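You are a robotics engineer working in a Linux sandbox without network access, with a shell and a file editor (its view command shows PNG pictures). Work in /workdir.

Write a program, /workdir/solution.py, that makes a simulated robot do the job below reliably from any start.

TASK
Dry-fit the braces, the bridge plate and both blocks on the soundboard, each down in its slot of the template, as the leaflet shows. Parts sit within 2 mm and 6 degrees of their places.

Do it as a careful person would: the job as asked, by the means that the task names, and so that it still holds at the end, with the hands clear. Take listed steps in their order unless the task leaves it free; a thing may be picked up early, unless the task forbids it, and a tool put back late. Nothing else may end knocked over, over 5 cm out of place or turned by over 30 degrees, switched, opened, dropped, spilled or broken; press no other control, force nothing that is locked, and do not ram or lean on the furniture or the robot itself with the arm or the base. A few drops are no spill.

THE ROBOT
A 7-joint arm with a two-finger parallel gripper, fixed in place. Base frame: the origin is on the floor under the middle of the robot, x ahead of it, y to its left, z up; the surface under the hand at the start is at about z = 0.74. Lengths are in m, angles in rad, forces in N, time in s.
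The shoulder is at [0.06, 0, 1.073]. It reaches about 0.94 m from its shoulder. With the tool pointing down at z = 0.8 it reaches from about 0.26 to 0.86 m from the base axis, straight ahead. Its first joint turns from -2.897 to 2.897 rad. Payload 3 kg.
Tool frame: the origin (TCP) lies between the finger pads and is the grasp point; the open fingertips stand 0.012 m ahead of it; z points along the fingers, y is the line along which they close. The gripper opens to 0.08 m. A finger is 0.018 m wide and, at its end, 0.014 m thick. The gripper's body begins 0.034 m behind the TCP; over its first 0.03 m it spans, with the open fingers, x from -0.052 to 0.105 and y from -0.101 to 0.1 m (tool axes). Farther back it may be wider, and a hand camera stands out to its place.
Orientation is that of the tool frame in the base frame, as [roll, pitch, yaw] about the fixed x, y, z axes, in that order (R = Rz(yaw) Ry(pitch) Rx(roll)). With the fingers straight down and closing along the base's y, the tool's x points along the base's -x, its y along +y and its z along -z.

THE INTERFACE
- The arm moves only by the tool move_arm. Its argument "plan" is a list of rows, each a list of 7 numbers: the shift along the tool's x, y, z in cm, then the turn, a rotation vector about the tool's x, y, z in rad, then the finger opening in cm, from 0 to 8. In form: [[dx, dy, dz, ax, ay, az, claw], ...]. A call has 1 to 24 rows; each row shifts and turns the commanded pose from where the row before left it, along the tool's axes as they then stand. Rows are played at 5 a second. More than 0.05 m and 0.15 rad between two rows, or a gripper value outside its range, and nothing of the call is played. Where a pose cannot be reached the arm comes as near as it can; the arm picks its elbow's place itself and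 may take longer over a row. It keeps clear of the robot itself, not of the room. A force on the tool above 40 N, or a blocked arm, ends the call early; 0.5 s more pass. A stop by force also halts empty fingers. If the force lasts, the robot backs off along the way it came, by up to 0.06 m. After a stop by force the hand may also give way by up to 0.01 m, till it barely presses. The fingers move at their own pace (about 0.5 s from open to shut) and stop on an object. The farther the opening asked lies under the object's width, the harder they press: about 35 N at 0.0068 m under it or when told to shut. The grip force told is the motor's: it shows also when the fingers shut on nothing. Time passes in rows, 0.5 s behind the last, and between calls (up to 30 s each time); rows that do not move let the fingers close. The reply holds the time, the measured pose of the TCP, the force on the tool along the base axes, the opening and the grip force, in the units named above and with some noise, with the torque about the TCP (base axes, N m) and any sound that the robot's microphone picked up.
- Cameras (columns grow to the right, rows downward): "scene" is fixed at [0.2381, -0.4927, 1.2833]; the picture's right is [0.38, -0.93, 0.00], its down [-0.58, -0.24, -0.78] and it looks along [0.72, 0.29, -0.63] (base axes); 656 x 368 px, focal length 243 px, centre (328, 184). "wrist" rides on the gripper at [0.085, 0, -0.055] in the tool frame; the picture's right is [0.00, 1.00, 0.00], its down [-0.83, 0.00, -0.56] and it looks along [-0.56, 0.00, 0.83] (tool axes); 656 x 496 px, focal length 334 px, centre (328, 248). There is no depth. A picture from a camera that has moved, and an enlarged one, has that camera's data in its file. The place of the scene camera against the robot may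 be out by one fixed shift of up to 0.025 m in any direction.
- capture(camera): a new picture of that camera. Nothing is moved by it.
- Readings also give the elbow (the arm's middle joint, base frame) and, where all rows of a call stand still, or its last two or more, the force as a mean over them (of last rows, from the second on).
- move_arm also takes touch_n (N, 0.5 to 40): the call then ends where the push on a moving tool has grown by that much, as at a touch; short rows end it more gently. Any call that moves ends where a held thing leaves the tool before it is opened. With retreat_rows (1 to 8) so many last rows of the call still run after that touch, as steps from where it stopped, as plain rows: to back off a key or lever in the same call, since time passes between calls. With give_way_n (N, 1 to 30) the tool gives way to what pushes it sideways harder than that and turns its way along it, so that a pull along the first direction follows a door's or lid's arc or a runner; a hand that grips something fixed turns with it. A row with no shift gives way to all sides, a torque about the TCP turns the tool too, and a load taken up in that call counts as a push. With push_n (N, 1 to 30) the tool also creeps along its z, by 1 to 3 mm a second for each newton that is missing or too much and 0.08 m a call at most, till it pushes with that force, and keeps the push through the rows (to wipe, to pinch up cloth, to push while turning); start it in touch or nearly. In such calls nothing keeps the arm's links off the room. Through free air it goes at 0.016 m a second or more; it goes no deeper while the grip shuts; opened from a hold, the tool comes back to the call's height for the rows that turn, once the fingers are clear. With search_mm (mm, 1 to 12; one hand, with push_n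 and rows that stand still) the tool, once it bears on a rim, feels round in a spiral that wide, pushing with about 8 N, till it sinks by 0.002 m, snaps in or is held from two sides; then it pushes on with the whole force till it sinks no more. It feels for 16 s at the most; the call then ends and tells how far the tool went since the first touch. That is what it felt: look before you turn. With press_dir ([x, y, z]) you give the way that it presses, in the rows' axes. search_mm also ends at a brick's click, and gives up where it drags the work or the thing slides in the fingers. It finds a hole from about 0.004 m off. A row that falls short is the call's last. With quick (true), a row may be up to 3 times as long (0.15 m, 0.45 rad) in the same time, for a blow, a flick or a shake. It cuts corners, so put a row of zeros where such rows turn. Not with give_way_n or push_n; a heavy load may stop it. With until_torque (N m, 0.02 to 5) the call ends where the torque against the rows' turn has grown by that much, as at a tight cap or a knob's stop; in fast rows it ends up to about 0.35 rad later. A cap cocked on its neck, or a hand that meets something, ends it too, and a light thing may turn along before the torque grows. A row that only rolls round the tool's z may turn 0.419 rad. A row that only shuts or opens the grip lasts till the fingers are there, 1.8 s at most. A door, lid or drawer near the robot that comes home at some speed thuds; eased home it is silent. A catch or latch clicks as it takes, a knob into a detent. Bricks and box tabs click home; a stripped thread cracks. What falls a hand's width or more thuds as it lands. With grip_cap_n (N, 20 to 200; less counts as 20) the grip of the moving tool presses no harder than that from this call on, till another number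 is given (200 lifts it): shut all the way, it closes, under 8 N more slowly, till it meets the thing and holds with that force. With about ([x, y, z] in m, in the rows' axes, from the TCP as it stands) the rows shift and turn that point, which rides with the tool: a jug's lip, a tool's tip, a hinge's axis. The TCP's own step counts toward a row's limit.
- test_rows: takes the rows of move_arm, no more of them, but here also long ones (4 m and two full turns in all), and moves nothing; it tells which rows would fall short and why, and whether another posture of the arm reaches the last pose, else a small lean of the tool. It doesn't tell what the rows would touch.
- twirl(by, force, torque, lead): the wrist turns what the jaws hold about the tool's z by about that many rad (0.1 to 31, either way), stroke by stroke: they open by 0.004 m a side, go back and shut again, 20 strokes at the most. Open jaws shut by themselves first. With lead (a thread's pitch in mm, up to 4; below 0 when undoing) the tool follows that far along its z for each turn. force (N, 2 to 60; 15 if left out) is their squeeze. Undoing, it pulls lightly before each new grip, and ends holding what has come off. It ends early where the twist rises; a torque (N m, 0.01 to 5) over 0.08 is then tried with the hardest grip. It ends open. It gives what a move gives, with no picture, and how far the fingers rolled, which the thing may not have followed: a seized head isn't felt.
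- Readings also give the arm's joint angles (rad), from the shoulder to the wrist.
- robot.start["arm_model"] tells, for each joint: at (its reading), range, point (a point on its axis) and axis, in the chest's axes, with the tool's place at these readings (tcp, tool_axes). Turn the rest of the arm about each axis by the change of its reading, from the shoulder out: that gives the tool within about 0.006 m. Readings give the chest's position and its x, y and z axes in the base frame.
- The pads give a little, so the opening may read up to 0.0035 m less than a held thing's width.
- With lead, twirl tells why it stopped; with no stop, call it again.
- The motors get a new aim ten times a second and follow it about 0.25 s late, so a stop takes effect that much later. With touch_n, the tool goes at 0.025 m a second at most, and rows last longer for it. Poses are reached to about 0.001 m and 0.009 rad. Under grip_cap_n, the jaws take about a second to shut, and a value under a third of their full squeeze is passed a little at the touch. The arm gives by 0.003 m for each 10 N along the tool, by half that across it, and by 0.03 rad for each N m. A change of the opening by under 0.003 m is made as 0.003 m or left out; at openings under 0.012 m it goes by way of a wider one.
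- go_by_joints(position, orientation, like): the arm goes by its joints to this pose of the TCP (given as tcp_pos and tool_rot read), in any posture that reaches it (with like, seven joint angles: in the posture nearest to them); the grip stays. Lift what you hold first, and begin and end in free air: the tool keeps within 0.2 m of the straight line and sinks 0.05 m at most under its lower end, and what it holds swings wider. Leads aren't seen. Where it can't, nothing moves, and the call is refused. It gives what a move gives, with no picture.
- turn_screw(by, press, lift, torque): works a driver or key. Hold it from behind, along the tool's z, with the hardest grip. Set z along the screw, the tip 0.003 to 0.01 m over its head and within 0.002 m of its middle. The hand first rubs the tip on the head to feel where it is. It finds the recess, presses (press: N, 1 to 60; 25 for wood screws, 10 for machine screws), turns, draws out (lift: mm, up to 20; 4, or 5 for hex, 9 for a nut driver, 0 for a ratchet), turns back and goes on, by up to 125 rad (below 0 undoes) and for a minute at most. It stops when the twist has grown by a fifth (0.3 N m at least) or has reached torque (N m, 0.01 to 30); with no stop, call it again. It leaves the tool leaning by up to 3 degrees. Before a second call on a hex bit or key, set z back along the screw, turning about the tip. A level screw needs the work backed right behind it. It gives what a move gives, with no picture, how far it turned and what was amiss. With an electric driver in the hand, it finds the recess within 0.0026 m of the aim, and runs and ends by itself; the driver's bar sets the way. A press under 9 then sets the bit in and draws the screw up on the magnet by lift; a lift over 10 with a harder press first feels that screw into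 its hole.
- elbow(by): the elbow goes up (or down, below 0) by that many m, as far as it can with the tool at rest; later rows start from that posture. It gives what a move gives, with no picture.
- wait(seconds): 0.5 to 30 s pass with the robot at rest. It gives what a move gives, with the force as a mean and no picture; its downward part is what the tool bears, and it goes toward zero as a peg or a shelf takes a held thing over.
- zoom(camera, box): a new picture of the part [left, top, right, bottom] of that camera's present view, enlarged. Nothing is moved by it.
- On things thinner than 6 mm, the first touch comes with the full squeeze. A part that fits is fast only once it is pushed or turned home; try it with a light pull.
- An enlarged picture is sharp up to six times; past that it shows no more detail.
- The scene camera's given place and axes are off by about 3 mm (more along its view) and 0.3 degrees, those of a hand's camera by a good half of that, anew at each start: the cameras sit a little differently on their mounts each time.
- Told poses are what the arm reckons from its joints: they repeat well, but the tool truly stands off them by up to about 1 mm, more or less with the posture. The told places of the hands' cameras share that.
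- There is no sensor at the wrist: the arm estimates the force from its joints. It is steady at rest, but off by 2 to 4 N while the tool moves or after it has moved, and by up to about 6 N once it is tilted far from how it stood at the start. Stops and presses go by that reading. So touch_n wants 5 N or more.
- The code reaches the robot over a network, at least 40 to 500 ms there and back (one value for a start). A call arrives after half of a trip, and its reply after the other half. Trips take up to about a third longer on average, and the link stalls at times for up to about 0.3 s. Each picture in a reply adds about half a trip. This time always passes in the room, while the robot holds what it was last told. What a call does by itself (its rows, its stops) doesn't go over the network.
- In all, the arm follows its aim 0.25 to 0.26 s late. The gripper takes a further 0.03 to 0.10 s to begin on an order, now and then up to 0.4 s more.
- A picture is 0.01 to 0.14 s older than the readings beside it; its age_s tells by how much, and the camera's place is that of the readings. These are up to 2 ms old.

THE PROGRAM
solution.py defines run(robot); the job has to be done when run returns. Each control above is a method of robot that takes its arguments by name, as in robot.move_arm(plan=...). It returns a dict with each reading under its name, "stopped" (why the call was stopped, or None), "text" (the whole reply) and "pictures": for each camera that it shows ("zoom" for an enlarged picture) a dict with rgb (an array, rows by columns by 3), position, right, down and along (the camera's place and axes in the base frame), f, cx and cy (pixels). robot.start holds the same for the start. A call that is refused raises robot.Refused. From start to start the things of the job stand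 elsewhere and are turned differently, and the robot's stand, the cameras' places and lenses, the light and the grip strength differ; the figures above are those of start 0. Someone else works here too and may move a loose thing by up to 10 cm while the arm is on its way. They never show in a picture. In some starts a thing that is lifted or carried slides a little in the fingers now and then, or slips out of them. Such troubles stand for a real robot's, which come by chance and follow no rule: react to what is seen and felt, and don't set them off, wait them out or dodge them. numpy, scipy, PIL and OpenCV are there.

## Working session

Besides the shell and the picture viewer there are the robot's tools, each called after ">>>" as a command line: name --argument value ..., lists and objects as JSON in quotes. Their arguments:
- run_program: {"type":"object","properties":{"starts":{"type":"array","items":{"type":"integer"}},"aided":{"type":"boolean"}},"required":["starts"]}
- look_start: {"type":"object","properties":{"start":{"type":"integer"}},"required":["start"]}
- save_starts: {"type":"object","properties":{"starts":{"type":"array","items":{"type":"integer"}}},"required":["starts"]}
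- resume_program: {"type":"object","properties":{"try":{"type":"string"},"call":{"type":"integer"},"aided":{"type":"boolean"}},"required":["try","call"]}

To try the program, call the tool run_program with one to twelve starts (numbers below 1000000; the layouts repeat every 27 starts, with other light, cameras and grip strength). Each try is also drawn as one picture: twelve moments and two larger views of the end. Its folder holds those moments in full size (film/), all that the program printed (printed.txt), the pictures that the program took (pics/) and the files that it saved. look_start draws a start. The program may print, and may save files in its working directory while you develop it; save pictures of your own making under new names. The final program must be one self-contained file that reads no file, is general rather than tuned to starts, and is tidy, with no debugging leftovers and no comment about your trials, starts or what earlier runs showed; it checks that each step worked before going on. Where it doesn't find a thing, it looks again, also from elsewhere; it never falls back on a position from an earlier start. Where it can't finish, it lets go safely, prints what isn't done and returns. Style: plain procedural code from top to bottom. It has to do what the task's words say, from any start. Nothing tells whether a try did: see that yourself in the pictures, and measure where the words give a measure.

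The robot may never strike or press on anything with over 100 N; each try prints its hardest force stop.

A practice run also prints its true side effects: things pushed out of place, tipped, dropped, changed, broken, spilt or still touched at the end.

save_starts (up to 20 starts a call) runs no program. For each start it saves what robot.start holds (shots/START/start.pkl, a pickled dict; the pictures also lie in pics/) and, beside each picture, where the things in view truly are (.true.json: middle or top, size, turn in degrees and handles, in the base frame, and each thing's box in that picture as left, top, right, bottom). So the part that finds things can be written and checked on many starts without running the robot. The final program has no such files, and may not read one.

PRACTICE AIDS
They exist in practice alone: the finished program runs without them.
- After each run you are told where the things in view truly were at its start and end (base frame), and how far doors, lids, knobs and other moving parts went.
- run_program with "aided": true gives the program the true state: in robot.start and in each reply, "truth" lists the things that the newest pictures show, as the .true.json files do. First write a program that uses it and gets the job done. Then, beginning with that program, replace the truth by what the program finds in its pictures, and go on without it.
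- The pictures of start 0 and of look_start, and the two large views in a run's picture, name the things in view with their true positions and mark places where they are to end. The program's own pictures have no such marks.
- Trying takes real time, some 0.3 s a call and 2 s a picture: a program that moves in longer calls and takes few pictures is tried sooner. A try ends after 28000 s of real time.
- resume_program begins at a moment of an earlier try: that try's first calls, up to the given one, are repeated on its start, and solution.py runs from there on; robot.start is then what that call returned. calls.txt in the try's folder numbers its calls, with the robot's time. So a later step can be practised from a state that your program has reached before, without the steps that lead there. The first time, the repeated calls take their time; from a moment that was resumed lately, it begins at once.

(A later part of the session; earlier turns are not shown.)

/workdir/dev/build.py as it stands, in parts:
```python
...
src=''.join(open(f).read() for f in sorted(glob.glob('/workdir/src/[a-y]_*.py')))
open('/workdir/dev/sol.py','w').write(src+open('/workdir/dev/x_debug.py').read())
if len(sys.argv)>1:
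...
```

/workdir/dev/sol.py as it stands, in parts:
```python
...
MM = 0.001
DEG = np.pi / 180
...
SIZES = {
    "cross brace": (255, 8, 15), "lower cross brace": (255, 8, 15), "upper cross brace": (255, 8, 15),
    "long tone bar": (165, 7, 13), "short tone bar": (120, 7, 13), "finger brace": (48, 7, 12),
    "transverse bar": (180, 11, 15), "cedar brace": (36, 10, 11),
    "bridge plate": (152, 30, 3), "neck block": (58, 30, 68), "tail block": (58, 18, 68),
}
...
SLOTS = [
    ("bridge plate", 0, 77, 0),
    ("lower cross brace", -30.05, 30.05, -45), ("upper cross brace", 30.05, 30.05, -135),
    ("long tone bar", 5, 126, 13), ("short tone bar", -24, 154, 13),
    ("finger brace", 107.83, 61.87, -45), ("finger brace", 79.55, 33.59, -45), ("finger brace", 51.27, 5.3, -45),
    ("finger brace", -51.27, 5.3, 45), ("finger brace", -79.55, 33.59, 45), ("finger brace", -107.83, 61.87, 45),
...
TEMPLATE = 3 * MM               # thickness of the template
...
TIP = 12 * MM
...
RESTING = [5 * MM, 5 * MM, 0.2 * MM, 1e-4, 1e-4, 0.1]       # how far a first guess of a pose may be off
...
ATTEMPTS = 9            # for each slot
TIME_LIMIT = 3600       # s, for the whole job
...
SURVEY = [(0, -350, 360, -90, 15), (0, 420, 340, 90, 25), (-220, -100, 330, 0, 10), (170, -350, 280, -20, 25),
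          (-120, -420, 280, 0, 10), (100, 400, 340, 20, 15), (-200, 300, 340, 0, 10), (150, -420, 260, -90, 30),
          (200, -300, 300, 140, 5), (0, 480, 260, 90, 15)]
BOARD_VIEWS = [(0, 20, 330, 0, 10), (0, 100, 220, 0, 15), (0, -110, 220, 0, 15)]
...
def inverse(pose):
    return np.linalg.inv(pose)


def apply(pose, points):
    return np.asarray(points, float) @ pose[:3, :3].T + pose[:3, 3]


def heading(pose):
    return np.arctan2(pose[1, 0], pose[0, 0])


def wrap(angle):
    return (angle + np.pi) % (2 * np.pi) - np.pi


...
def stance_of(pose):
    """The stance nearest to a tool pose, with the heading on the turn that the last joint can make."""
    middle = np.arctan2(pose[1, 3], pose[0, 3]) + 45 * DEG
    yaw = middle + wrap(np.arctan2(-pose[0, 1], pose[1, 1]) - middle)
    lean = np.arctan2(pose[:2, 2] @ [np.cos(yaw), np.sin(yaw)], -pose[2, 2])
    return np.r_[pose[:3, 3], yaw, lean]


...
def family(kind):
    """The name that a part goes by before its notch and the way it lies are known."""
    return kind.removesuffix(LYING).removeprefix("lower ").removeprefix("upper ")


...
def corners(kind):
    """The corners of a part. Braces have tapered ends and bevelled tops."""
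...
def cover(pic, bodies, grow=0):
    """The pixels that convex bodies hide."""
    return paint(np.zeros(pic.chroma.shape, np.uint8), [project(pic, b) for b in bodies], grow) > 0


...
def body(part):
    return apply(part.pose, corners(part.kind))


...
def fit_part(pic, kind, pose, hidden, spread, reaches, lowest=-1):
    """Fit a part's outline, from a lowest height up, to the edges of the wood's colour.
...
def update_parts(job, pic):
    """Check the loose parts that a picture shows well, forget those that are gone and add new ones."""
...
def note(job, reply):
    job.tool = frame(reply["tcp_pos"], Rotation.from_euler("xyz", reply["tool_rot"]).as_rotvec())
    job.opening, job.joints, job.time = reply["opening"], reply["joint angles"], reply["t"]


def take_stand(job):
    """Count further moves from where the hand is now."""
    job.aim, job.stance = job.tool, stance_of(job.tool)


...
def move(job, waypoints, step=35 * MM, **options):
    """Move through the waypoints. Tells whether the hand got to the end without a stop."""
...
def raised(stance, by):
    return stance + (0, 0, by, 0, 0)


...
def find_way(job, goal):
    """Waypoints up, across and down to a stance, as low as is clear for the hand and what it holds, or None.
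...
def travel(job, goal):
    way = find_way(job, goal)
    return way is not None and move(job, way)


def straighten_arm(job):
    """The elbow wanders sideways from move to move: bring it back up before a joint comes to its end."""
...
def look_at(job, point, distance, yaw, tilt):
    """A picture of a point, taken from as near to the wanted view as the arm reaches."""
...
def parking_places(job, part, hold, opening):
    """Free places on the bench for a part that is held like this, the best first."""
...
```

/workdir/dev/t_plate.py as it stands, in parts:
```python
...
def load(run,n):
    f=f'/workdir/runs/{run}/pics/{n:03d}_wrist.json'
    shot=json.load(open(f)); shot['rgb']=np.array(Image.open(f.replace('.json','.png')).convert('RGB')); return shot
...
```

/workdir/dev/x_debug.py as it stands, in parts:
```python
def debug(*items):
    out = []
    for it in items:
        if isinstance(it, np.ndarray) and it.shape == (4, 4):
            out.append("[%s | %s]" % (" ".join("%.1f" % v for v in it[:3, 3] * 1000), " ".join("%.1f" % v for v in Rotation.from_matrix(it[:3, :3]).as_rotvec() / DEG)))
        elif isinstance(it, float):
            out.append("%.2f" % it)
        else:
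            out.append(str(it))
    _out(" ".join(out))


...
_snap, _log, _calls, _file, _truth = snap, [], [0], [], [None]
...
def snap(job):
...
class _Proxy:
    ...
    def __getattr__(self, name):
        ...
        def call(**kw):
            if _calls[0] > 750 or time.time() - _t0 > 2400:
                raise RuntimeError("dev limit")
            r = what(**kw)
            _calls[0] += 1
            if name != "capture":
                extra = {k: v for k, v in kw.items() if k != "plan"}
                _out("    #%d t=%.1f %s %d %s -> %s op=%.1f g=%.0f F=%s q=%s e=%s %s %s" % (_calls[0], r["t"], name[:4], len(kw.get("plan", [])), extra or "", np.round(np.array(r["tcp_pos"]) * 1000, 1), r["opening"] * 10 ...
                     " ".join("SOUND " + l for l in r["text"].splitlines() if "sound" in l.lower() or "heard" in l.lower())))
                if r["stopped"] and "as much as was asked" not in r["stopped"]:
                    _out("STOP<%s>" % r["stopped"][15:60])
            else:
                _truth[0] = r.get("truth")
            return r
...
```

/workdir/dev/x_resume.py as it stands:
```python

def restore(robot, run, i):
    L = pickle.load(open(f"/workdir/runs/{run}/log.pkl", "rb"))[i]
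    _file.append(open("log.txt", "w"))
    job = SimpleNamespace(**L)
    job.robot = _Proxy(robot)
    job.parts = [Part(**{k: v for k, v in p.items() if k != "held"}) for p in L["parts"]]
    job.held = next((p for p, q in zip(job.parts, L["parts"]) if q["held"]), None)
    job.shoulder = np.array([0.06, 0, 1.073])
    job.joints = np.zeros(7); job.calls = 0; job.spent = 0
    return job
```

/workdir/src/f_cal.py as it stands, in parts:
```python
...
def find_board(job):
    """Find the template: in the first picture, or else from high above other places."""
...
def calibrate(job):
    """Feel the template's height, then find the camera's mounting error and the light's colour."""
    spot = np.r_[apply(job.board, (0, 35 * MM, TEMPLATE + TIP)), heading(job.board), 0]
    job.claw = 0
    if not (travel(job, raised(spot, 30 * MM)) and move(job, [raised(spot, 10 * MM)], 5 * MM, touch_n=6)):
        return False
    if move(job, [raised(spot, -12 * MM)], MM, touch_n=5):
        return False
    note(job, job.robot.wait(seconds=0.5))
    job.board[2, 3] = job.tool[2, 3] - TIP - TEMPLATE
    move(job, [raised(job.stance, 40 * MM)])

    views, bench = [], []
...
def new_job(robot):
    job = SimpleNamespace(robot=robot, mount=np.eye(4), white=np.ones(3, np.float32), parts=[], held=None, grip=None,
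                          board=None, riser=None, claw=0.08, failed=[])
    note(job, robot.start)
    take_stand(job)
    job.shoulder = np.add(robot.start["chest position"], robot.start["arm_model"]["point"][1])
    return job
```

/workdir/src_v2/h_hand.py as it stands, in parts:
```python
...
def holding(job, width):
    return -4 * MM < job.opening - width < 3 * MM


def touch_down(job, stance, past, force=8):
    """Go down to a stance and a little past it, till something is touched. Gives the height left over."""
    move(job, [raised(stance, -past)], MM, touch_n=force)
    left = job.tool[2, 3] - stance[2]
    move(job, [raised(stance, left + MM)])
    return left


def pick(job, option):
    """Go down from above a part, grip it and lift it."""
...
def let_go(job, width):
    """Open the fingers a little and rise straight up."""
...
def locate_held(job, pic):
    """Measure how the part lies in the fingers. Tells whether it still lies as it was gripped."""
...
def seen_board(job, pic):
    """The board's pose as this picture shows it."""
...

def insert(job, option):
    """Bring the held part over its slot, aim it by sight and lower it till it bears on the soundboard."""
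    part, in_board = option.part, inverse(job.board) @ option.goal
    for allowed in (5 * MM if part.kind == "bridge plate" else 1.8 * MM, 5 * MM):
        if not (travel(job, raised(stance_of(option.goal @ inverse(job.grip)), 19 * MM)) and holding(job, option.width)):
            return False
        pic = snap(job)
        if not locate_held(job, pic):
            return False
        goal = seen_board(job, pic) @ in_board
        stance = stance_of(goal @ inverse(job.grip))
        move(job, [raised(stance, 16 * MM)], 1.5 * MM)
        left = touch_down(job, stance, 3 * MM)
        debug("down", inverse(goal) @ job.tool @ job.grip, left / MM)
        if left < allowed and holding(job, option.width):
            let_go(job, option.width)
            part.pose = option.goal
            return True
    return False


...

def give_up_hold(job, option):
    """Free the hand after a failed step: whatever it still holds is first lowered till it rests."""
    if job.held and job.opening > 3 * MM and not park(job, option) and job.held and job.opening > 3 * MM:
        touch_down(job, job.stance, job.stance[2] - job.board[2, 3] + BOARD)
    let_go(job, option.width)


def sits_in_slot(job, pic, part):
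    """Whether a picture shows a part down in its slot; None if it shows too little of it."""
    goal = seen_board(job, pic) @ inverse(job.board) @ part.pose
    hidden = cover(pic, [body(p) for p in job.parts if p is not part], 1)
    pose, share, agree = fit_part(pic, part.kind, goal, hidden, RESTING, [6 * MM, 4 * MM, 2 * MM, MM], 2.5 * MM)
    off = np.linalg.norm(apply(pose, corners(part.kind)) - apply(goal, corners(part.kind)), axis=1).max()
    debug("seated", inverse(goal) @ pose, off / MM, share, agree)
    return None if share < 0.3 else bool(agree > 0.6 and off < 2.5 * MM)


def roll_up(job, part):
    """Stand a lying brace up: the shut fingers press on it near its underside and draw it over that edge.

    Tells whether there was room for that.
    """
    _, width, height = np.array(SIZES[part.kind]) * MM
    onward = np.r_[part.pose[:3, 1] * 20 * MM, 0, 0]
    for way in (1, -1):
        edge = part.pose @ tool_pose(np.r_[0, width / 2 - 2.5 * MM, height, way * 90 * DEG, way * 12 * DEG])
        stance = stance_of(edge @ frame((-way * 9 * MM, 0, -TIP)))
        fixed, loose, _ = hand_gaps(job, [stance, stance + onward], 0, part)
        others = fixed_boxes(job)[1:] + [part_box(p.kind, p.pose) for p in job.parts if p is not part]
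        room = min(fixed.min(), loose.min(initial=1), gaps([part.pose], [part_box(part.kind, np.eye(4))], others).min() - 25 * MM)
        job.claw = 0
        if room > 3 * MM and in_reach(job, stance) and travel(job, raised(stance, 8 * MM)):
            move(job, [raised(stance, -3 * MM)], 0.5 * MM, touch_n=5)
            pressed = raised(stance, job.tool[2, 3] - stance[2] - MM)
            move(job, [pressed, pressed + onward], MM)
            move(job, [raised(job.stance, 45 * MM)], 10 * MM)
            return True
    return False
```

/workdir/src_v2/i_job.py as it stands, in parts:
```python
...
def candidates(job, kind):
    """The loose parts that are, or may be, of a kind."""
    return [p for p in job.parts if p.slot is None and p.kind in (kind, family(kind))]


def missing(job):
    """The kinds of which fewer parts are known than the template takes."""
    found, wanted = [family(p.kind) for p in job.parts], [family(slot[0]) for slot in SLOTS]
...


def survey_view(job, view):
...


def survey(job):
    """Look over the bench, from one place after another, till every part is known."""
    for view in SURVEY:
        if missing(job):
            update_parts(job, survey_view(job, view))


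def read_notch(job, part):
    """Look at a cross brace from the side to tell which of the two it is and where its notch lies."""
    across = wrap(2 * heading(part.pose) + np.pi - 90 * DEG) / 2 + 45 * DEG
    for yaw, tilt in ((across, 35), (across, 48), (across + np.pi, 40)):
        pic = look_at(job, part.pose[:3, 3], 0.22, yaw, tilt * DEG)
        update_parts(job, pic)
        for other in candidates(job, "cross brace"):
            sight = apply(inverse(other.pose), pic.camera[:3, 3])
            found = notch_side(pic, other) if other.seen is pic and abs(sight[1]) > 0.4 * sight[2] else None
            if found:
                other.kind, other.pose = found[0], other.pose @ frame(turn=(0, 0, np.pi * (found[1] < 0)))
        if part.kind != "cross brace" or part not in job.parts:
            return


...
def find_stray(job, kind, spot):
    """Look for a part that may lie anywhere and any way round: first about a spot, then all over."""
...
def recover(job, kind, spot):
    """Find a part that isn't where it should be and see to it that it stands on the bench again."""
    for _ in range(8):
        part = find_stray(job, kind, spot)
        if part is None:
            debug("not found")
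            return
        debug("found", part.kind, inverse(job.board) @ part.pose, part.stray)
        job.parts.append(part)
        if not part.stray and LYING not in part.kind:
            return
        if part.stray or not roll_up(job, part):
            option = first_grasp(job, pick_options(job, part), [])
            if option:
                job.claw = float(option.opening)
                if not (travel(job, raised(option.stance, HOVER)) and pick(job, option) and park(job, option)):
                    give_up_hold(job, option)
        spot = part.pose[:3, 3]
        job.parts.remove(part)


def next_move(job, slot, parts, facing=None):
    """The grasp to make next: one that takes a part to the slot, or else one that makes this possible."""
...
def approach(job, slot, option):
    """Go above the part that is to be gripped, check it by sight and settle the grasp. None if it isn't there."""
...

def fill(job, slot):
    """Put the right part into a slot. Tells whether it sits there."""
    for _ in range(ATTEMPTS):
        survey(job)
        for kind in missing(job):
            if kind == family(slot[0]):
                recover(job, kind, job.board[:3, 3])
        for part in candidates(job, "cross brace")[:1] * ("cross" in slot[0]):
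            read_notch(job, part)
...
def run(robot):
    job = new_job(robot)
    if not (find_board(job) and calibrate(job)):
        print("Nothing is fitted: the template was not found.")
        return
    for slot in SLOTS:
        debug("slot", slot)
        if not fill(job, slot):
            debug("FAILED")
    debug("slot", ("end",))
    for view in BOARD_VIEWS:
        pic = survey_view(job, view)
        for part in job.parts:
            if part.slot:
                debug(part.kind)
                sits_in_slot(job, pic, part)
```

```bash
cd /workdir; python3 - <<'E'
def sub(f, old, new, n=1):
    s=open(f).read(); assert s.count(old)>=1, (f, old); open(f,'w').write(s.replace(old,new,n))
H='src/h_hand.py'
s=open(H).read()
a=s.index('def insert'); b=s.index('def give_up_hold')
s=s[:a]+'''def feel_in(job, stance):
    """Press lightly and feel round till the held part drops into its slot. Gives the height left over."""
    for _ in range(2):
        note(job, job.robot.move_arm(plan=[[0] * 7] * 3, push_n=12, search_mm=3))
        take_stand(job)
        debug("feel", (job.tool[:3, 3] - stance[:3]).round(4) / MM)
        if job.tool[2, 3] - stance[2] < 1.6 * MM or job.opening < 3 * MM:
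            break
    return job.tool[2, 3] - stance[2]


def insert(job, option):
    """Bring the held part over its slot, aim it by sight, lower it into the slot and let go.

    The plate is no thicker than the template: the fingertips stop on that, and the plate drops the rest.
    """
    part, in_board = option.part, inverse(job.board) @ option.goal
    plate = part.kind == "bridge plate"
    for allowed in (5 * MM if plate else 2.5 * MM, 6.5 * MM):
        if not (travel(job, raised(stance_of(option.goal @ inverse(job.grip)), 19 * MM)) and holding(job, option.width)):
            return False
        pic = snap(job)
        if not locate_held(job, pic):
            return False
        goal = seen_board(job, pic) @ in_board
        stance = stance_of(goal @ inverse(job.grip))
        move(job, [raised(stance, 16 * MM)], 1.5 * MM)
        move(job, [raised(stance, -2 * MM)], MM, touch_n=8)
        debug("down", inverse(goal) @ job.tool @ job.grip)
        left = touch_down(job, job.stance, 0) + job.stance[2] - stance[2] - MM if plate else feel_in(job, stance)
        if left < allowed and holding(job, option.width):
            let_go(job, option.width)
            part.pose = option.goal
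            return True
    return False


def park(job, option):
    """Set the held part down on a free place of the bench."""
    part, hold = option.part, inverse(job.grip)
    for place in parking_places(job, part, hold, option.opening):
        stance = stance_of(place @ hold)
        way = find_way(job, raised(stance, 15 * MM))
        if way:
            if not (holding(job, option.width) and move(job, way) and holding(job, option.width)):
                return False
            touch_down(job, stance, 10 * MM)
            held = holding(job, option.width)
            let_go(job, option.width)
            part.pose, part.stray = place, False
            return held
    return False


'''+s[b:]
s=s.replace('''        move(job, [raised(stance, -2 * MM)], MM, touch_n=8)
        debug("down", inverse(goal) @ job.tool @ job.grip)
        left = touch_down(job, job.stance, 0) + job.stance[2] - stance[2] - MM if plate else feel_in(job, stance)
''','''        left = touch_down(job, stance, 2 * MM)
        debug("down", inverse(goal) @ job.tool @ job.grip)
        left = left if plate else feel_in(job, stance)
''')
s=s.replace('''def touch_down(job, stance, past, force=8):
    """Go down to a stance and a little past it, till something is touched. Gives the height left over."""
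    move(job, [raised(stance, -past)], MM, touch_n=force)
    left = job.tool[2, 3] - stance[2]
    move(job, [raised(stance, left + MM)])
    return left
''','''def touch_down(job, stance, past):
    """Go down to a stance and a little past it, till something is touched. Gives the height left over."""
    move(job, [raised(stance, -past)], MM, touch_n=8)
    left = job.tool[2, 3] - stance[2]
    move(job, [raised(stance, left + MM)])
    return left
''')
a=s.index('def sits_in_slot'); b=s.index('def roll_up')
s=s[:a]+'''def sits_in_slot(job, pic, part):
    """Whether a picture shows a part down in its slot; None if it shows too little of it."""
    goal = seen_board(job, pic) @ inverse(job.board) @ part.pose
    hidden = cover(pic, [body(p) for p in job.parts if p is not part], 1)
    pose, share, agree = fit_part(pic, part.kind, goal, hidden, RESTING, [6 * MM, 4 * MM, 2 * MM, MM], 2.5 * MM)
    off = np.linalg.norm(apply(pose, corners(part.kind)) - apply(goal, corners(part.kind)), axis=1).max()
    debug("seated", part, inverse(goal) @ pose, off / MM, share, agree)
    return None if share < 0.3 else bool(agree > 0.6 and off < 2 * MM)


def side_view(job, part, tilt=40, turn=0):
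    """A picture of a part from across its length."""
    length, _, height = np.array(SIZES[part.kind]) * MM
    across = wrap(2 * heading(part.pose) + 100 * DEG) / 2 + 40 * DEG
    return look_at(job, apply(part.pose, (0, 0, height / 2)), 0.15 + 0.25 * length + height, across + turn, tilt * DEG)


'''+s[b:]
open(H,'w').write(s)

I='src/i_job.py'
s=open(I).read()
s=s.replace('''def survey(job):
    """Look over the bench, from one place after another, till every part is known."""
    for view in SURVEY:
        if missing(job):
            update_parts(job, survey_view(job, view))
''','''def survey(job, kinds):
    """Look over the bench, from one place after another, till every part of these kinds is known."""
    for view in SURVEY:
        if set(kinds) & set(missing(job)):
            update_parts(job, survey_view(job, view))
''')
s=s.replace('''    across = wrap(2 * heading(part.pose) + np.pi - 90 * DEG) / 2 + 45 * DEG
    for yaw, tilt in ((across, 35), (across, 48), (across + np.pi, 40)):
        pic = look_at(job, part.pose[:3, 3], 0.22, yaw, tilt * DEG)
''','''    for tilt, turn in ((35, 0), (48, 0), (40, np.pi)):
        pic = side_view(job, part, tilt, turn)
''')
s=s.replace('''    for _ in range(8):
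        part = find_stray(job, kind, spot)
''','''    for _ in range(8):
        part = find_stray(job, kind, spot) if job.time < TIME_LIMIT else None
''')
a=s.index('def fill')
s=s[:a]+'''def loose_parts(job, kind):
    """The loose parts of a kind; they are looked for if none is known."""
    if not candidates(job, kind):
        survey(job, [family(kind)])
    if not candidates(job, kind):
        recover(job, family(kind), job.board[:3, 3])
    for part in candidates(job, kind):
        if part.kind == "cross brace" and part in job.parts:
            read_notch(job, part)
    return [p for p in candidates(job, kind) if p.kind == kind]


def fill(job, slot):
    """Put the right part into a slot. Tells whether it sits there."""
    for _ in range(ATTEMPTS):
        if job.time > TIME_LIMIT:
            break
        option = next_move(job, slot, loose_parts(job, slot[0]))
        if option is None:
            debug("no plan")
            job.parts = [p for p in job.parts if p.slot or family(p.kind) != family(slot[0])]
            continue
        debug("plan", option.part.kind, option.hold, option.cost, option.goal is not None)
        straighten_arm(job)
        option, ready = approach(job, slot, option)
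        part = option.part
        if ready and pick(job, option) and (park if option.goal is None else insert)(job, option):
            if option.goal is None:
                continue
            if sits_in_slot(job, side_view(job, part), part) is not False:
                part.slot = slot
                return True
        elif ready:
            debug("TROUBLE", job.opening / MM)
            give_up_hold(job, option)
        job.failed.append(option.stance)
        job.parts = [p for p in job.parts if p is not part]
        if family(part.kind) in missing(job):
            recover(job, family(part.kind), part.pose[:3, 3])
    return False


def run(robot):
    job = new_job(robot)
    straighten_arm(job)
    if not (find_board(job) and calibrate(job)):
        print("Nothing is fitted: the template was not found.")
        return
    survey(job, missing(job))
    for slot in SLOTS:
        debug("slot", slot)
        if not fill(job, slot):
            debug("FAILED")
    debug("slot", ("end",))
    for view in BOARD_VIEWS:
        pic = survey_view(job, view)
        for part in job.parts:
            if part.slot:
                sits_in_slot(job, pic, part)
'''
s=s.replace('''    job = new_job(robot)
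    straighten_arm(job)
''','''    job = new_job(robot)
''')
open(I,'w').write(s)
sub('src/f_cal.py','''    spot = np.r_[apply(job.board, (0, 35 * MM, TEMPLATE + TIP)), heading(job.board), 0]
''','''    spot = np.r_[apply(job.board, (0, 35 * MM, TEMPLATE + TIP)), heading(job.board), 0]
    straighten_arm(job)
''')
sub('dev/x_debug.py','''        elif isinstance(it, float):''','''        elif isinstance(it, Part):
            near = sorted(_truth[0] or [], key=lambda t: np.linalg.norm(np.array(t["centre"])[:2] - it.pose[:2, 3]))[:1]
            out.append(it.kind[:6] + "".join(" T(%s %s z%.0f/%.0f t%s)" % (t["name"][:4], np.int32(np.round(apply(inverse(it.pose), t["centre"])[:2] * 1000)), t["foot_top_z"][0] * 1000 - 761, t["foot_top_z"][1] * 1000 - 761 - SIZES[it.kind][2], t.get("tilt")) for t in near if "foot_top_z" in t))
        elif isinstance(it, float):''')
sub('dev/x_debug.py','_calls[0] > 750 or time.time() - _t0 > 2400','_calls[0] > 900 or time.time() - _t0 > 3000')
sub('dev/x_resume.py','job.joints = np.zeros(7); job.calls = 0; job.spent = 0','job.joints = robot.start["joint angles"]; job.time = 0; job.failed = []')
E
python3 dev/build.py dev/x_debug.py; python3 - <<'E'
import json,glob
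t=json.load(open(glob.glob('/workdir/shots/0/pics/*wrist*.true.json')[0]))['things']; print(t[0],t[3])
import pickle
L=pickle.load(open('/workdir/runs/026_start1/log.pkl','rb')); print(L[-1]['truth'][:2])
E
```

```text
1278 lines
{'name': 'lower cross brace', 'centre': [0.686, 0.226, 0.748], 'size': [0.255, 0.008, 0.015], 'yaw': -2.0, 'tilt': 0, 'foot_top_z': [0.74, 0.755], 'box': [607, 264, 656, 334]} {'name': 'long tone bar', 'centre': [0.578, 0.323, 0.746], 'size': [0.165, 0.007, 0.013], 'yaw': 7.0, 'tilt': 0, 'foot_top_z': [0.74, 0.753]}
[{'name': 'lower cross brace', 'centre': [0.635, 0.045, 0.768], 'size': [0.255, 0.008, 0.015], 'yaw': -45.0, 'tilt': 0, 'foot_top_z': [0.761, 0.776]}, {'name': 'upper cross brace', 'centre': [0.695, 0.045, 0.768], 'size': [0.255, 0.008, 0.015], 'yaw': -135.0, 'tilt': 0, 'foot_top_z': [0.761, 0.776]}]
```

>>> run_program --starts '[0,1,4,9,13,20]' --aided true

```text
start 0: the program ran to its end; ended at 1709 s after 651 calls; force stops 0; side effects: none; picture: runs/027_start0/film.png
truly, at the start (base frame, m): lower cross brace middle [0.686, 0.226, 0.748], turned -2.0 degrees; upper cross brace middle [0.714, 0.257, 0.747], turned 0.0 degrees; transverse bar middle [0.781, 0.196, 0.747], turned 1.0 degrees; long tone bar middle [0.578, 0.323, 0.746], turned 7.0 degrees; short tone bar middle [0.559, 0.387, 0.746], turned -23.0 degrees; finger brace middle [0.581, -0.326, 0.746], turned -5.0 degrees; finger brace middle [0.721, -0.358, 0.746], turned -16.0 degrees; finger brace middle [0.498, -0.336, 0.746], turned -3.0 degrees; finger brace middle [0.624, -0.375, 0.746], turned 30.0 degrees; finger brace middle [0.624, -0.481, 0.746], turned -17.0 degrees; finger brace middle [0.62, -0.442, 0.746], turned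 -11.0 degrees; cedar brace middle [0.501, -0.427, 0.745], turned -21.0 degrees; cedar brace middle [0.535, -0.465, 0.745], turned -22.0 degrees; cedar brace middle [0.52, -0.509, 0.745], turned 7.0 degrees; cedar brace middle [0.675, -0.554, 0.745], turned 10.0 degrees; neck block middle [0.823, -0.347, 0.774], turned -93.0 degrees
truly, at the end (base frame, m): lower cross brace middle [0.635, -0.055, 0.768], turned -45.0 degrees; upper cross brace middle [0.696, -0.055, 0.768], turned -135.0 degrees; transverse bar middle [0.665, -0.207, 0.768], turned 0.0 degrees; long tone bar middle [0.67, 0.041, 0.767], turned 13.0 degrees; short tone bar middle [0.549, 0.475, 0.746], turned -28.0 degrees; finger brace middle [0.557, -0.023, 0.767], turned 45.0 degrees; finger brace middle [0.614, -0.08, 0.767], turned 45.0 degrees; finger brace middle [0.585, -0.051, 0.767], turned 45.0 degrees; finger brace middle [0.717, -0.08, 0.767], turned -45.0 degrees; finger brace middle [0.773, -0.023, 0.767], turned -45.0 degrees; finger brace middle [0.745, -0.051, 0.767], turned -45.0 degrees; cedar brace middle [0.722, -0.238, 0.766], turned 0.0 degrees; cedar brace middle [0.613, -0.176, 0.766], turned -90.0 degrees; cedar brace middle [0.717, -0.176, 0.766], turned 90.0 degrees; cedar brace middle [0.608, -0.238, 0.766], turned 1.0 degrees; neck block middle [0.665, -0.257, 0.795], turned -90.0 degrees

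start 1: the program ran to its end; ended at 1076 s after 368 calls; force stops 1, the hardest at 40 N; side effects: none; picture: runs/027_start1/film.png
truly, at the start (base frame, m): lower cross brace middle [0.714, 0.295, 0.748], turned 4.0 degrees; upper cross brace middle [0.743, 0.351, 0.747], turned 0.0 degrees; transverse bar middle [0.656, 0.399, 0.747], turned 0.0 degrees; long tone bar middle [0.678, 0.431, 0.746], turned 2.0 degrees; short tone bar middle [0.771, 0.495, 0.746], turned 32.0 degrees; finger brace middle [0.461, -0.182, 0.746], turned -29.0 degrees; finger brace middle [0.531, -0.242, 0.746], turned 20.0 degrees; finger brace middle [0.457, -0.241, 0.746], turned 0.0 degrees; finger brace middle [0.664, -0.251, 0.746], turned 17.0 degrees; finger brace middle [0.476, -0.331, 0.746], turned -19.0 degrees; finger brace middle [0.57, -0.283, 0.746], turned -20.0 degrees; cedar brace middle [0.57, -0.358, 0.745], turned 2.0 degrees; cedar brace middle [0.657, -0.362, 0.745], turned -1.0 degrees; cedar brace middle [0.515, -0.402, 0.745], turned 34.0 degrees; cedar brace middle [0.715, -0.304, 0.745], turned -16.0 degrees; neck block middle [0.753, -0.245, 0.774], turned -95.0 degrees
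truly, at the end (base frame, m): lower cross brace middle [0.635, 0.045, 0.768], turned -45.0 degrees; upper cross brace middle [0.695, 0.045, 0.768], turned -135.0 degrees; transverse bar middle [0.665, -0.107, 0.768], turned 0.0 degrees; long tone bar middle [0.67, 0.141, 0.767], turned 13.0 degrees; short tone bar middle [0.641, 0.169, 0.767], turned 13.0 degrees; finger brace middle [0.557, 0.077, 0.767], turned 45.0 degrees; finger brace middle [0.614, 0.021, 0.767], turned 46.0 degrees; finger brace middle [0.586, 0.049, 0.767], turned 45.0 degrees; finger brace middle [0.717, 0.021, 0.767], turned -45.0 degrees; finger brace middle [0.773, 0.077, 0.767], turned -45.0 degrees; finger brace middle [0.744, 0.049, 0.767], turned -45.0 degrees; cedar brace middle [0.722, -0.138, 0.766], turned 0.0 degrees; cedar brace middle [0.613, -0.076, 0.766], turned -90.0 degrees; cedar brace middle [0.717, -0.076, 0.766], turned 90.0 degrees; cedar brace middle [0.608, -0.137, 0.766], turned 0.0 degrees; neck block middle [0.665, -0.156, 0.795], turned -90.0 degrees

start 4: the program ran to its end; ended at 1932 s after 901 calls; force stops 8, the hardest at 40 N; side effects: none; picture: runs/027_start4/film.png
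truly, at the start (base frame, m): lower cross brace middle [0.682, 0.192, 0.748], turned 4.0 degrees; upper cross brace middle [0.674, 0.253, 0.747], turned 2.0 degrees; transverse bar middle [0.71, 0.305, 0.747], turned 1.0 degrees; long tone bar middle [0.68, 0.341, 0.746], turned -5.0 degrees; short tone bar middle [0.626, 0.413, 0.746], turned 6.0 degrees; finger brace middle [0.563, -0.344, 0.746], turned 27.0 degrees; finger brace middle [0.689, -0.351, 0.746], turned -8.0 degrees; finger brace middle [0.516, -0.388, 0.746], turned 11.0 degrees; finger brace middle [0.633, -0.396, 0.746], turned 2.0 degrees; finger brace middle [0.489, -0.317, 0.746], turned -17.0 degrees; finger brace middle [0.644, -0.43, 0.746], turned -2.0 degrees; cedar brace middle [0.479, -0.481, 0.745], turned -17.0 degrees; cedar brace middle [0.726, -0.447, 0.745], turned 6.0 degrees; cedar brace middle [0.603, -0.474, 0.745], turned 26.0 degrees; cedar brace middle [0.755, -0.545, 0.745], turned -25.0 degrees; neck block middle [0.822, -0.367, 0.774], turned -119.0 degrees
truly, at the end (base frame, m): lower cross brace middle [0.635, -0.055, 0.768], turned -45.0 degrees; upper cross brace middle [0.695, -0.055, 0.768], turned -135.0 degrees; transverse bar middle [0.665, -0.207, 0.768], turned 0.0 degrees; long tone bar middle [0.67, 0.041, 0.767], turned 13.0 degrees; short tone bar middle [0.641, 0.069, 0.767], turned 13.0 degrees; finger brace middle [0.586, -0.051, 0.767], turned 46.0 degrees; finger brace middle [0.745, -0.052, 0.767], turned -45.0 degrees; finger brace middle [0.558, -0.023, 0.767], turned 46.0 degrees; finger brace middle [0.773, -0.023, 0.767], turned -44.0 degrees; cedar brace middle [0.717, -0.175, 0.766], turned -90.0 degrees; cedar brace middle [0.632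, -0.404, 0.746], turned 1.0 degrees; cedar brace middle [0.613, -0.175, 0.766], turned 89.0 degrees; cedar brace middle [0.755, -0.545, 0.745], turned -25.0 degrees; neck block middle [0.822, -0.367, 0.774], turned -119.0 degrees; tail block middle [0.395, 0.354, 0.774], turned -90.0 degrees; bridge plate middle [0.483, 0.275, 0.742], turned 0.0 degrees
CRASH

start 9: the program ran to its end; ended at 1147 s after 407 calls; force stops 0; side effects: none; picture: runs/027_start9/film.png
truly, at the start (base frame, m): lower cross brace middle [0.577, 0.233, 0.748], turned -3.0 degrees; upper cross brace middle [0.689, 0.181, 0.747], turned 0.0 degrees; transverse bar middle [0.713, 0.267, 0.747], turned 1.0 degrees; long tone bar middle [0.788, 0.342, 0.746], turned -2.0 degrees; finger brace middle [0.443, -0.239, 0.746], turned 36.0 degrees; finger brace middle [0.619, -0.343, 0.746], turned -28.0 degrees; finger brace middle [0.58, -0.4, 0.746], turned 3.0 degrees; finger brace middle [0.7, -0.379, 0.746], turned 23.0 degrees; finger brace middle [0.521, -0.447, 0.746], turned 3.0 degrees; finger brace middle [0.624, -0.431, 0.746], turned -5.0 degrees; cedar brace middle [0.443, -0.387, 0.745], turned -22.0 degrees; cedar brace middle [0.628, -0.461, 0.745], turned 12.0 degrees; cedar brace middle [0.498, -0.486, 0.745], turned -3.0 degrees; cedar brace middle [0.704, -0.552, 0.745], turned 33.0 degrees; neck block middle [0.777, -0.344, 0.774], turned -106.0 degrees; tail block middle [0.78, -0.408, 0.774], turned -88.0 degrees
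truly, at the end (base frame, m): lower cross brace middle [0.634, -0.055, 0.768], turned -45.0 degrees; upper cross brace middle [0.689, 0.181, 0.747], turned 0.0 degrees; transverse bar middle [0.665, -0.207, 0.768], turned 0.0 degrees; long tone bar middle [0.67, 0.041, 0.767], turned 13.0 degrees; short tone bar middle [0.641, 0.069, 0.767], turned 13.0 degrees; finger brace middle [0.558, -0.023, 0.767], turned 45.0 degrees; finger brace middle [0.586, -0.051, 0.767], turned 45.0 degrees; finger brace middle [0.717, -0.08, 0.767], turned -45.0 degrees; finger brace middle [0.614, -0.08, 0.767], turned 45.0 degrees; finger brace middle [0.773, -0.023, 0.767], turned -45.0 degrees; finger brace middle [0.745, -0.051, 0.767], turned 135.0 degrees; cedar brace middle [0.722, -0.238, 0.766], turned 0.0 degrees; cedar brace middle [0.613, -0.176, 0.766], turned 90.0 degrees; cedar brace middle [0.717, -0.176, 0.766], turned -90.0 degrees; cedar brace middle [0.608, -0.238, 0.766], turned 1.0 degrees; neck block middle [0.665, -0.257, 0.795], turned -90.0 degrees

start 13: the program ran to its end; ended at 1803 s after 693 calls; force stops 0; side effects: none; picture: runs/027_start13/film.png
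truly, at the start (base frame, m): lower cross brace middle [0.787, 0.198, 0.748], turned 3.0 degrees; upper cross brace middle [0.69, 0.25, 0.747], turned 2.0 degrees; transverse bar middle [0.734, 0.294, 0.747], turned -4.0 degrees; long tone bar middle [0.637, 0.336, 0.746], turned 3.0 degrees; short tone bar middle [0.73, 0.383, 0.746], turned 17.0 degrees; finger brace middle [0.479, -0.326, 0.746], turned 31.0 degrees; finger brace middle [0.571, -0.437, 0.746], turned -16.0 degrees; cedar brace middle [0.496, -0.425, 0.745], turned -26.0 degrees; cedar brace middle [0.443, -0.454, 0.745], turned -3.0 degrees; neck block middle [0.77, -0.347, 0.774], turned -114.0 degrees; tail block middle [0.791, -0.415, 0.774], turned -77.0 degrees; bridge plate middle [0.802, -0.479, 0.755], turned -80.0 degrees
truly, at the end (base frame, m): lower cross brace middle [0.635, -0.055, 0.768], turned -45.0 degrees; upper cross brace middle [0.695, -0.055, 0.768], turned -135.0 degrees; transverse bar middle [0.665, -0.207, 0.768], turned 0.0 degrees; long tone bar middle [0.67, 0.041, 0.767], turned 13.0 degrees; short tone bar middle [0.641, 0.069, 0.767], turned 13.0 degrees; finger brace middle [0.557, -0.023, 0.767], turned 45.0 degrees; finger brace middle [0.586, -0.051, 0.767], turned 45.0 degrees; finger brace middle [0.716, -0.079, 0.767], turned -45.0 degrees; finger brace middle [0.614, -0.079, 0.767], turned 45.0 degrees; finger brace middle [0.773, -0.023, 0.767], turned -45.0 degrees; finger brace middle [0.745, -0.051, 0.767], turned -45.0 degrees; cedar brace middle [0.722, -0.238, 0.766], turned 1.0 degrees; cedar brace middle [0.717, -0.176, 0.766], turned -90.0 degrees; cedar brace middle [0.614, -0.176, 0.766], turned -90.0 degrees; cedar brace middle [0.608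, -0.237, 0.766], turned 0.0 degrees; neck block middle [0.665, -0.256, 0.795], turned -90.0 degrees

start 20: the program ran to its end; ended at 1414 s after 563 calls; force stops 0; side effects: none; picture: runs/027_start20/film.png
truly, at the start (base frame, m): lower cross brace middle [0.603, 0.204, 0.748], turned 4.0 degrees; upper cross brace middle [0.659, 0.247, 0.747], turned 4.0 degrees; transverse bar middle [0.642, 0.302, 0.747], turned 1.0 degrees; long tone bar middle [0.601, 0.336, 0.746], turned 5.0 degrees; short tone bar middle [0.65, 0.418, 0.746], turned -3.0 degrees; finger brace middle [0.46, -0.265, 0.746], turned 19.0 degrees; finger brace middle [0.617, -0.35, 0.746], turned 30.0 degrees; finger brace middle [0.481, -0.351, 0.746], turned 34.0 degrees; finger brace middle [0.708, -0.339, 0.746], turned -4.0 degrees; finger brace middle [0.551, -0.378, 0.746], turned -21.0 degrees; finger brace middle [0.611, -0.429, 0.746], turned -5.0 degrees; cedar brace middle [0.502, -0.454, 0.745], turned 14.0 degrees; cedar brace middle [0.754, -0.505, 0.745], turned 0.0 degrees; cedar brace middle [0.44, -0.422, 0.745], turned 20.0 degrees; cedar brace middle [0.57, -0.471, 0.745], turned 10.0 degrees; neck block middle [0.793, -0.347, 0.774], turned -80.0 degrees
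truly, at the end (base frame, m): lower cross brace middle [0.635, -0.055, 0.768], turned -45.0 degrees; upper cross brace middle [0.695, -0.055, 0.768], turned -135.0 degrees; transverse bar middle [0.665, -0.207, 0.768], turned 0.0 degrees; long tone bar middle [0.67, 0.041, 0.767], turned 13.0 degrees; short tone bar middle [0.641, 0.069, 0.767], turned 13.0 degrees; finger brace middle [0.586, -0.051, 0.767], turned 44.0 degrees; finger brace middle [0.614, -0.079, 0.767], turned 46.0 degrees; finger brace middle [0.716, -0.079, 0.767], turned -45.0 degrees; finger brace middle [0.557, -0.023, 0.767], turned 45.0 degrees; finger brace middle [0.745, -0.051, 0.767], turned -45.0 degrees; finger brace middle [0.773, -0.023, 0.767], turned -45.0 degrees; cedar brace middle [0.613, -0.176, 0.766], turned 90.0 degrees; cedar brace middle [0.608, -0.238, 0.766], turned 0.0 degrees; cedar brace middle [0.722, -0.238, 0.766], turned 0.0 degrees; cedar brace middle [0.717, -0.176, 0.766], turned 90.0 degrees; neck block middle [0.665, -0.257, 0.795], turned -90.0 degrees
```

```bash
cd /workdir; cat > dev/sm.py <<'E'
"""Compact summary of a try: slots with anything unusual in full, the rest as one figure."""
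import sys,re,glob
for run in sys.argv[2:]:
  for d in sorted(glob.glob(f'/workdir/runs/{run}')):
    L=[l.rstrip() for l in open(d+'/log.txt') if not l.startswith(('    #','board','  stray'))]
    L=[l for l in L if not l.startswith('STOP<3: it sank')]
    t=' '.join(L).replace('  pic ','p')
    t=re.sub(r'-0\.0\b','0',t); t=re.sub(r'\b0\.0\b','0',t)
    parts=t.split('slot (')[1:]
    ok=[];print('==',d.split('/')[-1])
    for i,p in enumerate(parts):
        if p.startswith("'end"):
            bad=re.findall(r'seated (\w+\s?\w*) +T\(([^)]*)\)',p)
            bad=sorted({b for b in bad if not re.search(r'z0/[01] t[01]$',b[1].replace('-0','0'))})
            print('  end bad:',bad, p[-12:]); continue
        odd=re.search('TROUBLE|FAILED|no plan|not conf|found|STOP|replanned|CRASH',p) or p.count('feel')>1 or p.count('held')>1
        m=re.findall(r'seated .*?T\(([^)]*)\) \[[^\]]*\] ([\d.]+) ([\d.]+) ([\d.]+)',p)
        if odd or not m or float(m[-1][1])>1.4 or not re.search(r'z0/[01] t[01]$',m[-1][0].replace('-0','0')):
            print('  %d ('%i+re.sub(r'plan (\w+) \w* ?\w* ?\[([-\d.]+) [^|]*\| ([^\]]*)\]',r'plan \1[\2|\3]',p)[:int(sys.argv[1])])
        else: ok.append(m[-1][1])
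    print('  ok',' '.join(ok))
E
python3 dev/sm.py 1000 '027_start0' 027_start1 027_start9
```

```text
== 027_start0
  0 ('bridge plate', 0, 77, 0) plan bridge[-46.2|169.1 0 61.6] 34.67 False p5 plan bridge[0|0 180.0 0] 0.47 True p6 p7 held [-0.8 0.3 0 | 0 0 -0.1] 0.85 0.99 [1 1] down [0.4 -0.4 3.8 | 0 0 0.3] p8 seated bridge T(lowe [ 22 234] z-21/-9 t0) [0.1 -0.2 0 | 0 0 -0.1] 0.28 0.34 1.00 
  4 ('short tone bar', -24, 154, 13) plan short[0|0 180.0 0] 0.21 True p20 not confirmed p21 p22 found short tone bar [-114.4 559.9 -20.9 | 0 0 151.7] False no plan p23 p24 p25 p26 p27 p28 p29 p30 p31 p32 p33 p34 p35 p36 p37 found short tone bar [-114.6 560.2 -20.9 | 0 0 151.8] False no plan p38 p39 p40 p41 p42 p43 p44 p45 p46 p47 p48 p49 p50 p51 p52 found short tone bar [-114.7 560.2 -20.9 | 0 0 151.7] False no plan p53 p54 p55 p56 p57 p58 p59 p60 p61 p62 p63 p64 p65 p66 p67 found short tone bar [-114.6 559.7 -21.0 | 0 0 151.8] False no plan p68 p69 p70 p71 p72 p73 p74 p75 p76 p77 p78 p79 p80 p81 p82 found short tone bar [-114.6 560.1 -20.9 | 0 0 151.7] False no plan p83 p84 p85 p86 p87 p88 p89 p90 p91 p92 p93 p94 p95 p96 p97 found short tone bar [-114.8 559.9 -21.0 | 0 0 151.8] False no plan p98 p99 p100 p101 p102 p103 p104 p105 p106 p107 p108 p109 p110 p111 p112 found short tone bar [-114.7 560.2 -20.9 | 0 0 151.8] False no plan p113 p114 p115 p116 p117 p118 p119 p120 p121 p122 p123 p124
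  15 ('cedar brace', -57, -153, 0) plan cedar[-4.9|0 156.0 0] 14.79 False p158 plan cedar[0|0 180.0 0] 2.50 True p159 STOP<8: the held thing left the tool; the commande> TROUBLE 0.00 p160 p161 found cedar brace [-68.3 -237.6 -21.0 | 0 0 -0.3] False plan cedar[0|-127.3 127.3 0] 14.00 False p162 plan cedar[0|0 180.0 0] 2.50 True p163 p164 held [-0.1 0.4 0 | 0 0 0] 0.45 1.00 [1 1] down [0.4 -0.1 0 | 0.4 0.1 0.1] feel [ 1.5 -0.4 -0.5] p165 seated cedar  T(ceda [0 0] z0/0 t0) [0.2 -0.2 0 | 0 0 0.9] 0.56 0.58 1.00 
  17 ('tail block', 0, 207, 0) plan tail[1.7|0 -172.0 0] 1.08 True p170 p171 held [0.1 -0.3 0 | 0 0 0.3] 0.78 0.89 [1 1] down [-0.2 0.5 1.7 | 0.2 -0.2 -0.3] feel [-1.6 -2.9 -1.8] p172 seated tail b T(long [-6 81] z0/-55 t0) [0.4 1.1 -0.2 | 0 0 0.1] 1.24 0.76 1.00 
  end bad: [('bridge', 'long [ 6 49] z0/10 t0'), ('tail b', 'long [-6 81] z0/-55 t0')] 00 cpu 281 s
  ok 0.54 0.64 0.69 0.34 0.50 0.62 0.63 0.63 0.34 0.69 0.38 0.45 0.51 0.75
== 027_start1
  0 ('bridge plate', 0, 77, 0) plan neck[0|0 180.0 0] 0.00 False p5 plan bridge[-33.2|0 172.0 0] 1.74 True p6 p7 held [0.3 0.1 0 | 0 0 -0.3] 0.84 1.00 [1 1] down [-0.3 -0.1 3.0 | 0.1 -0.2 -0.1] p8 seated bridge T(lowe [ 49 202] z-21/-9 t0) [-0.2 0 0 | 0 0 0.1] 0.25 0.34 1.00 
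  2 ('upper cross brace', 30.05, 30.05, -135) plan upper[0|0 180.0 0] 12.00 False p13 plan upper[64.0|-180.0 0 0] 1.79 True p14 p15 held [0.5 -0.7 0 | 0 0 0.1] 0.62 0.96 [0 1] down [0.4 0.1 6.5 | -0.2 -0.4 -0.1] feel [-2.5 -1.5  4.4] feel [-1.1 -1.3  4.2] p16 held [-0.8 0.8 0 | 0 0 -0.4] 0.61 1.00 [0 1] down [-0.2 -0.5 10.9 | 0.2 -0.2 -0.1] feel [-0.2 -0.6  4.4] feel [-1.4 -0.9  3.9] p17 seated upper  T(uppe [1 0] z0/0 t0) [0.5 0.1 0.1 | 0 0 -0.1] 0.61 0.67 1.00 
  11 ('transverse bar', 0, -122, 0) plan transverse[9.8|-180.0 0 0] 0.22 True p43 p44 held [-0.8 0.8 0 | 0 0 0] 0.75 1.00 [0 1] down [-0.2 0 0.7 | -0.1 0.2 -0.1] feel [-0.3 -0.1 -0.7] STOP<1: the force on the tool passed its limit at > p45 seated transv T(tran [-1 -1] z0/0 t0) [0.4 -0.4 0.1 | 0 0 0.1] 0.65 0.51 1.00 
  16 ('neck block', 0, -172, 0) plan neck[0|0 180.0 0] 0.01 True p58 p59 held [0.3 -1.3 0 | 0 0 -0.4] 0.59 0.86 [1 1] down [1.0 0.3 3.2 | 0 -0.5 -0.1] feel [-3.   1.   0.1] p60 seated neck b T(neck [1 0] z0/0 t0) [1.4 1.4 -0.1 | 0 0 0] 1.97 0.54 0.83 
  17 ('tail block', 0, 207, 0) plan tail[-14.4|0 156.0 0] 15.45 False p61 plan tail[0|0 180.0 0] 0.00 True p62 p63 held [-0.8 0.2 0 | 0 0 0] 0.63 1.00 [1 1] down [0.9 -0.4 -0.7 | -0.2 0.1 -0.1] feel [ 0.5 -2.8 -1. ] p64 seated tail b T(shor [-24 -54] z0/-55 t0) [0.1 -0.8 -0.2 | 0 0 0.7] 1.17 0.76 1.00 
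  end bad: [('bridge', 'long [ 5 48] z0/10 t0'), ('tail b', 'shor [-24 -54] z0/-55 t0')] 00 cpu 110 s
  ok 0.46 0.64 0.72 0.11 0.25 0.68 0.50 0.41 0.55 0.53 0.61 0.41 0.37
== 027_start9
  2 ('upper cross brace', 30.05, 30.05, -135) no plan p12 p13 p14 no plan p15 p16 p17 no plan p18 p19 p20 no plan p21 p22 p23 no plan p24 p25 p26 no plan p27 p28 p29 no plan p30 p31 p32 no plan p33 p34 p35 no plan FAILED 
  10 ('finger brace', -107.83, 61.87, 45) plan finger[0|0 180.0 0] 0.05 True p57 p58 held [-0.3 -1.6 0 | 0 0 0.1] 0.40 1.00 [1 0] down [0.3 -0.5 -0.2 | -0.2 -0.3 0.2] feel [ 1.3  0.6 -0.9] p59 seated finger T(fing [0 3] z-1/1 t45) [0.3 4.5 0 | 0 0 0] 4.47 0.54 0.57 p60 p61 found finger brace on its side [-108.8 64.3 3.0 | 0 0 -135.0] True p62 p63 found finger brace [-119.8 320.2 -20.9 | 0 0 178.9] False plan finger[0|-180.0 0 0] 0.27 True p64 p65 held [0.5 0.3 0 | 0 0 0] 0.39 1.00 [0 1] down [-0.4 -0.2 -0.1 | -0.2 0.1 0.1] feel [ 0.9  0.4 -0.2] p66 seated finger T(fing [0 1] z0/0 t0) [-0.5 0.5 0 | 0 0 0] 0.69 0.55 1.00 
  end bad: [('bridge', 'long [ 5 49] z0/10 t0'), ('cedar ', 'neck [ 57 -19] z0/57 t0'), ('tail b', 'shor [-24 -53] z0/-55 t0')] 00 cpu 130 s
  ok 0.61 0.67 0.60 0.55 0.44 0.53 0.58 0.77 0.47 0.68 0.77 0.69 0.64 0.78 0.85 1.21
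```

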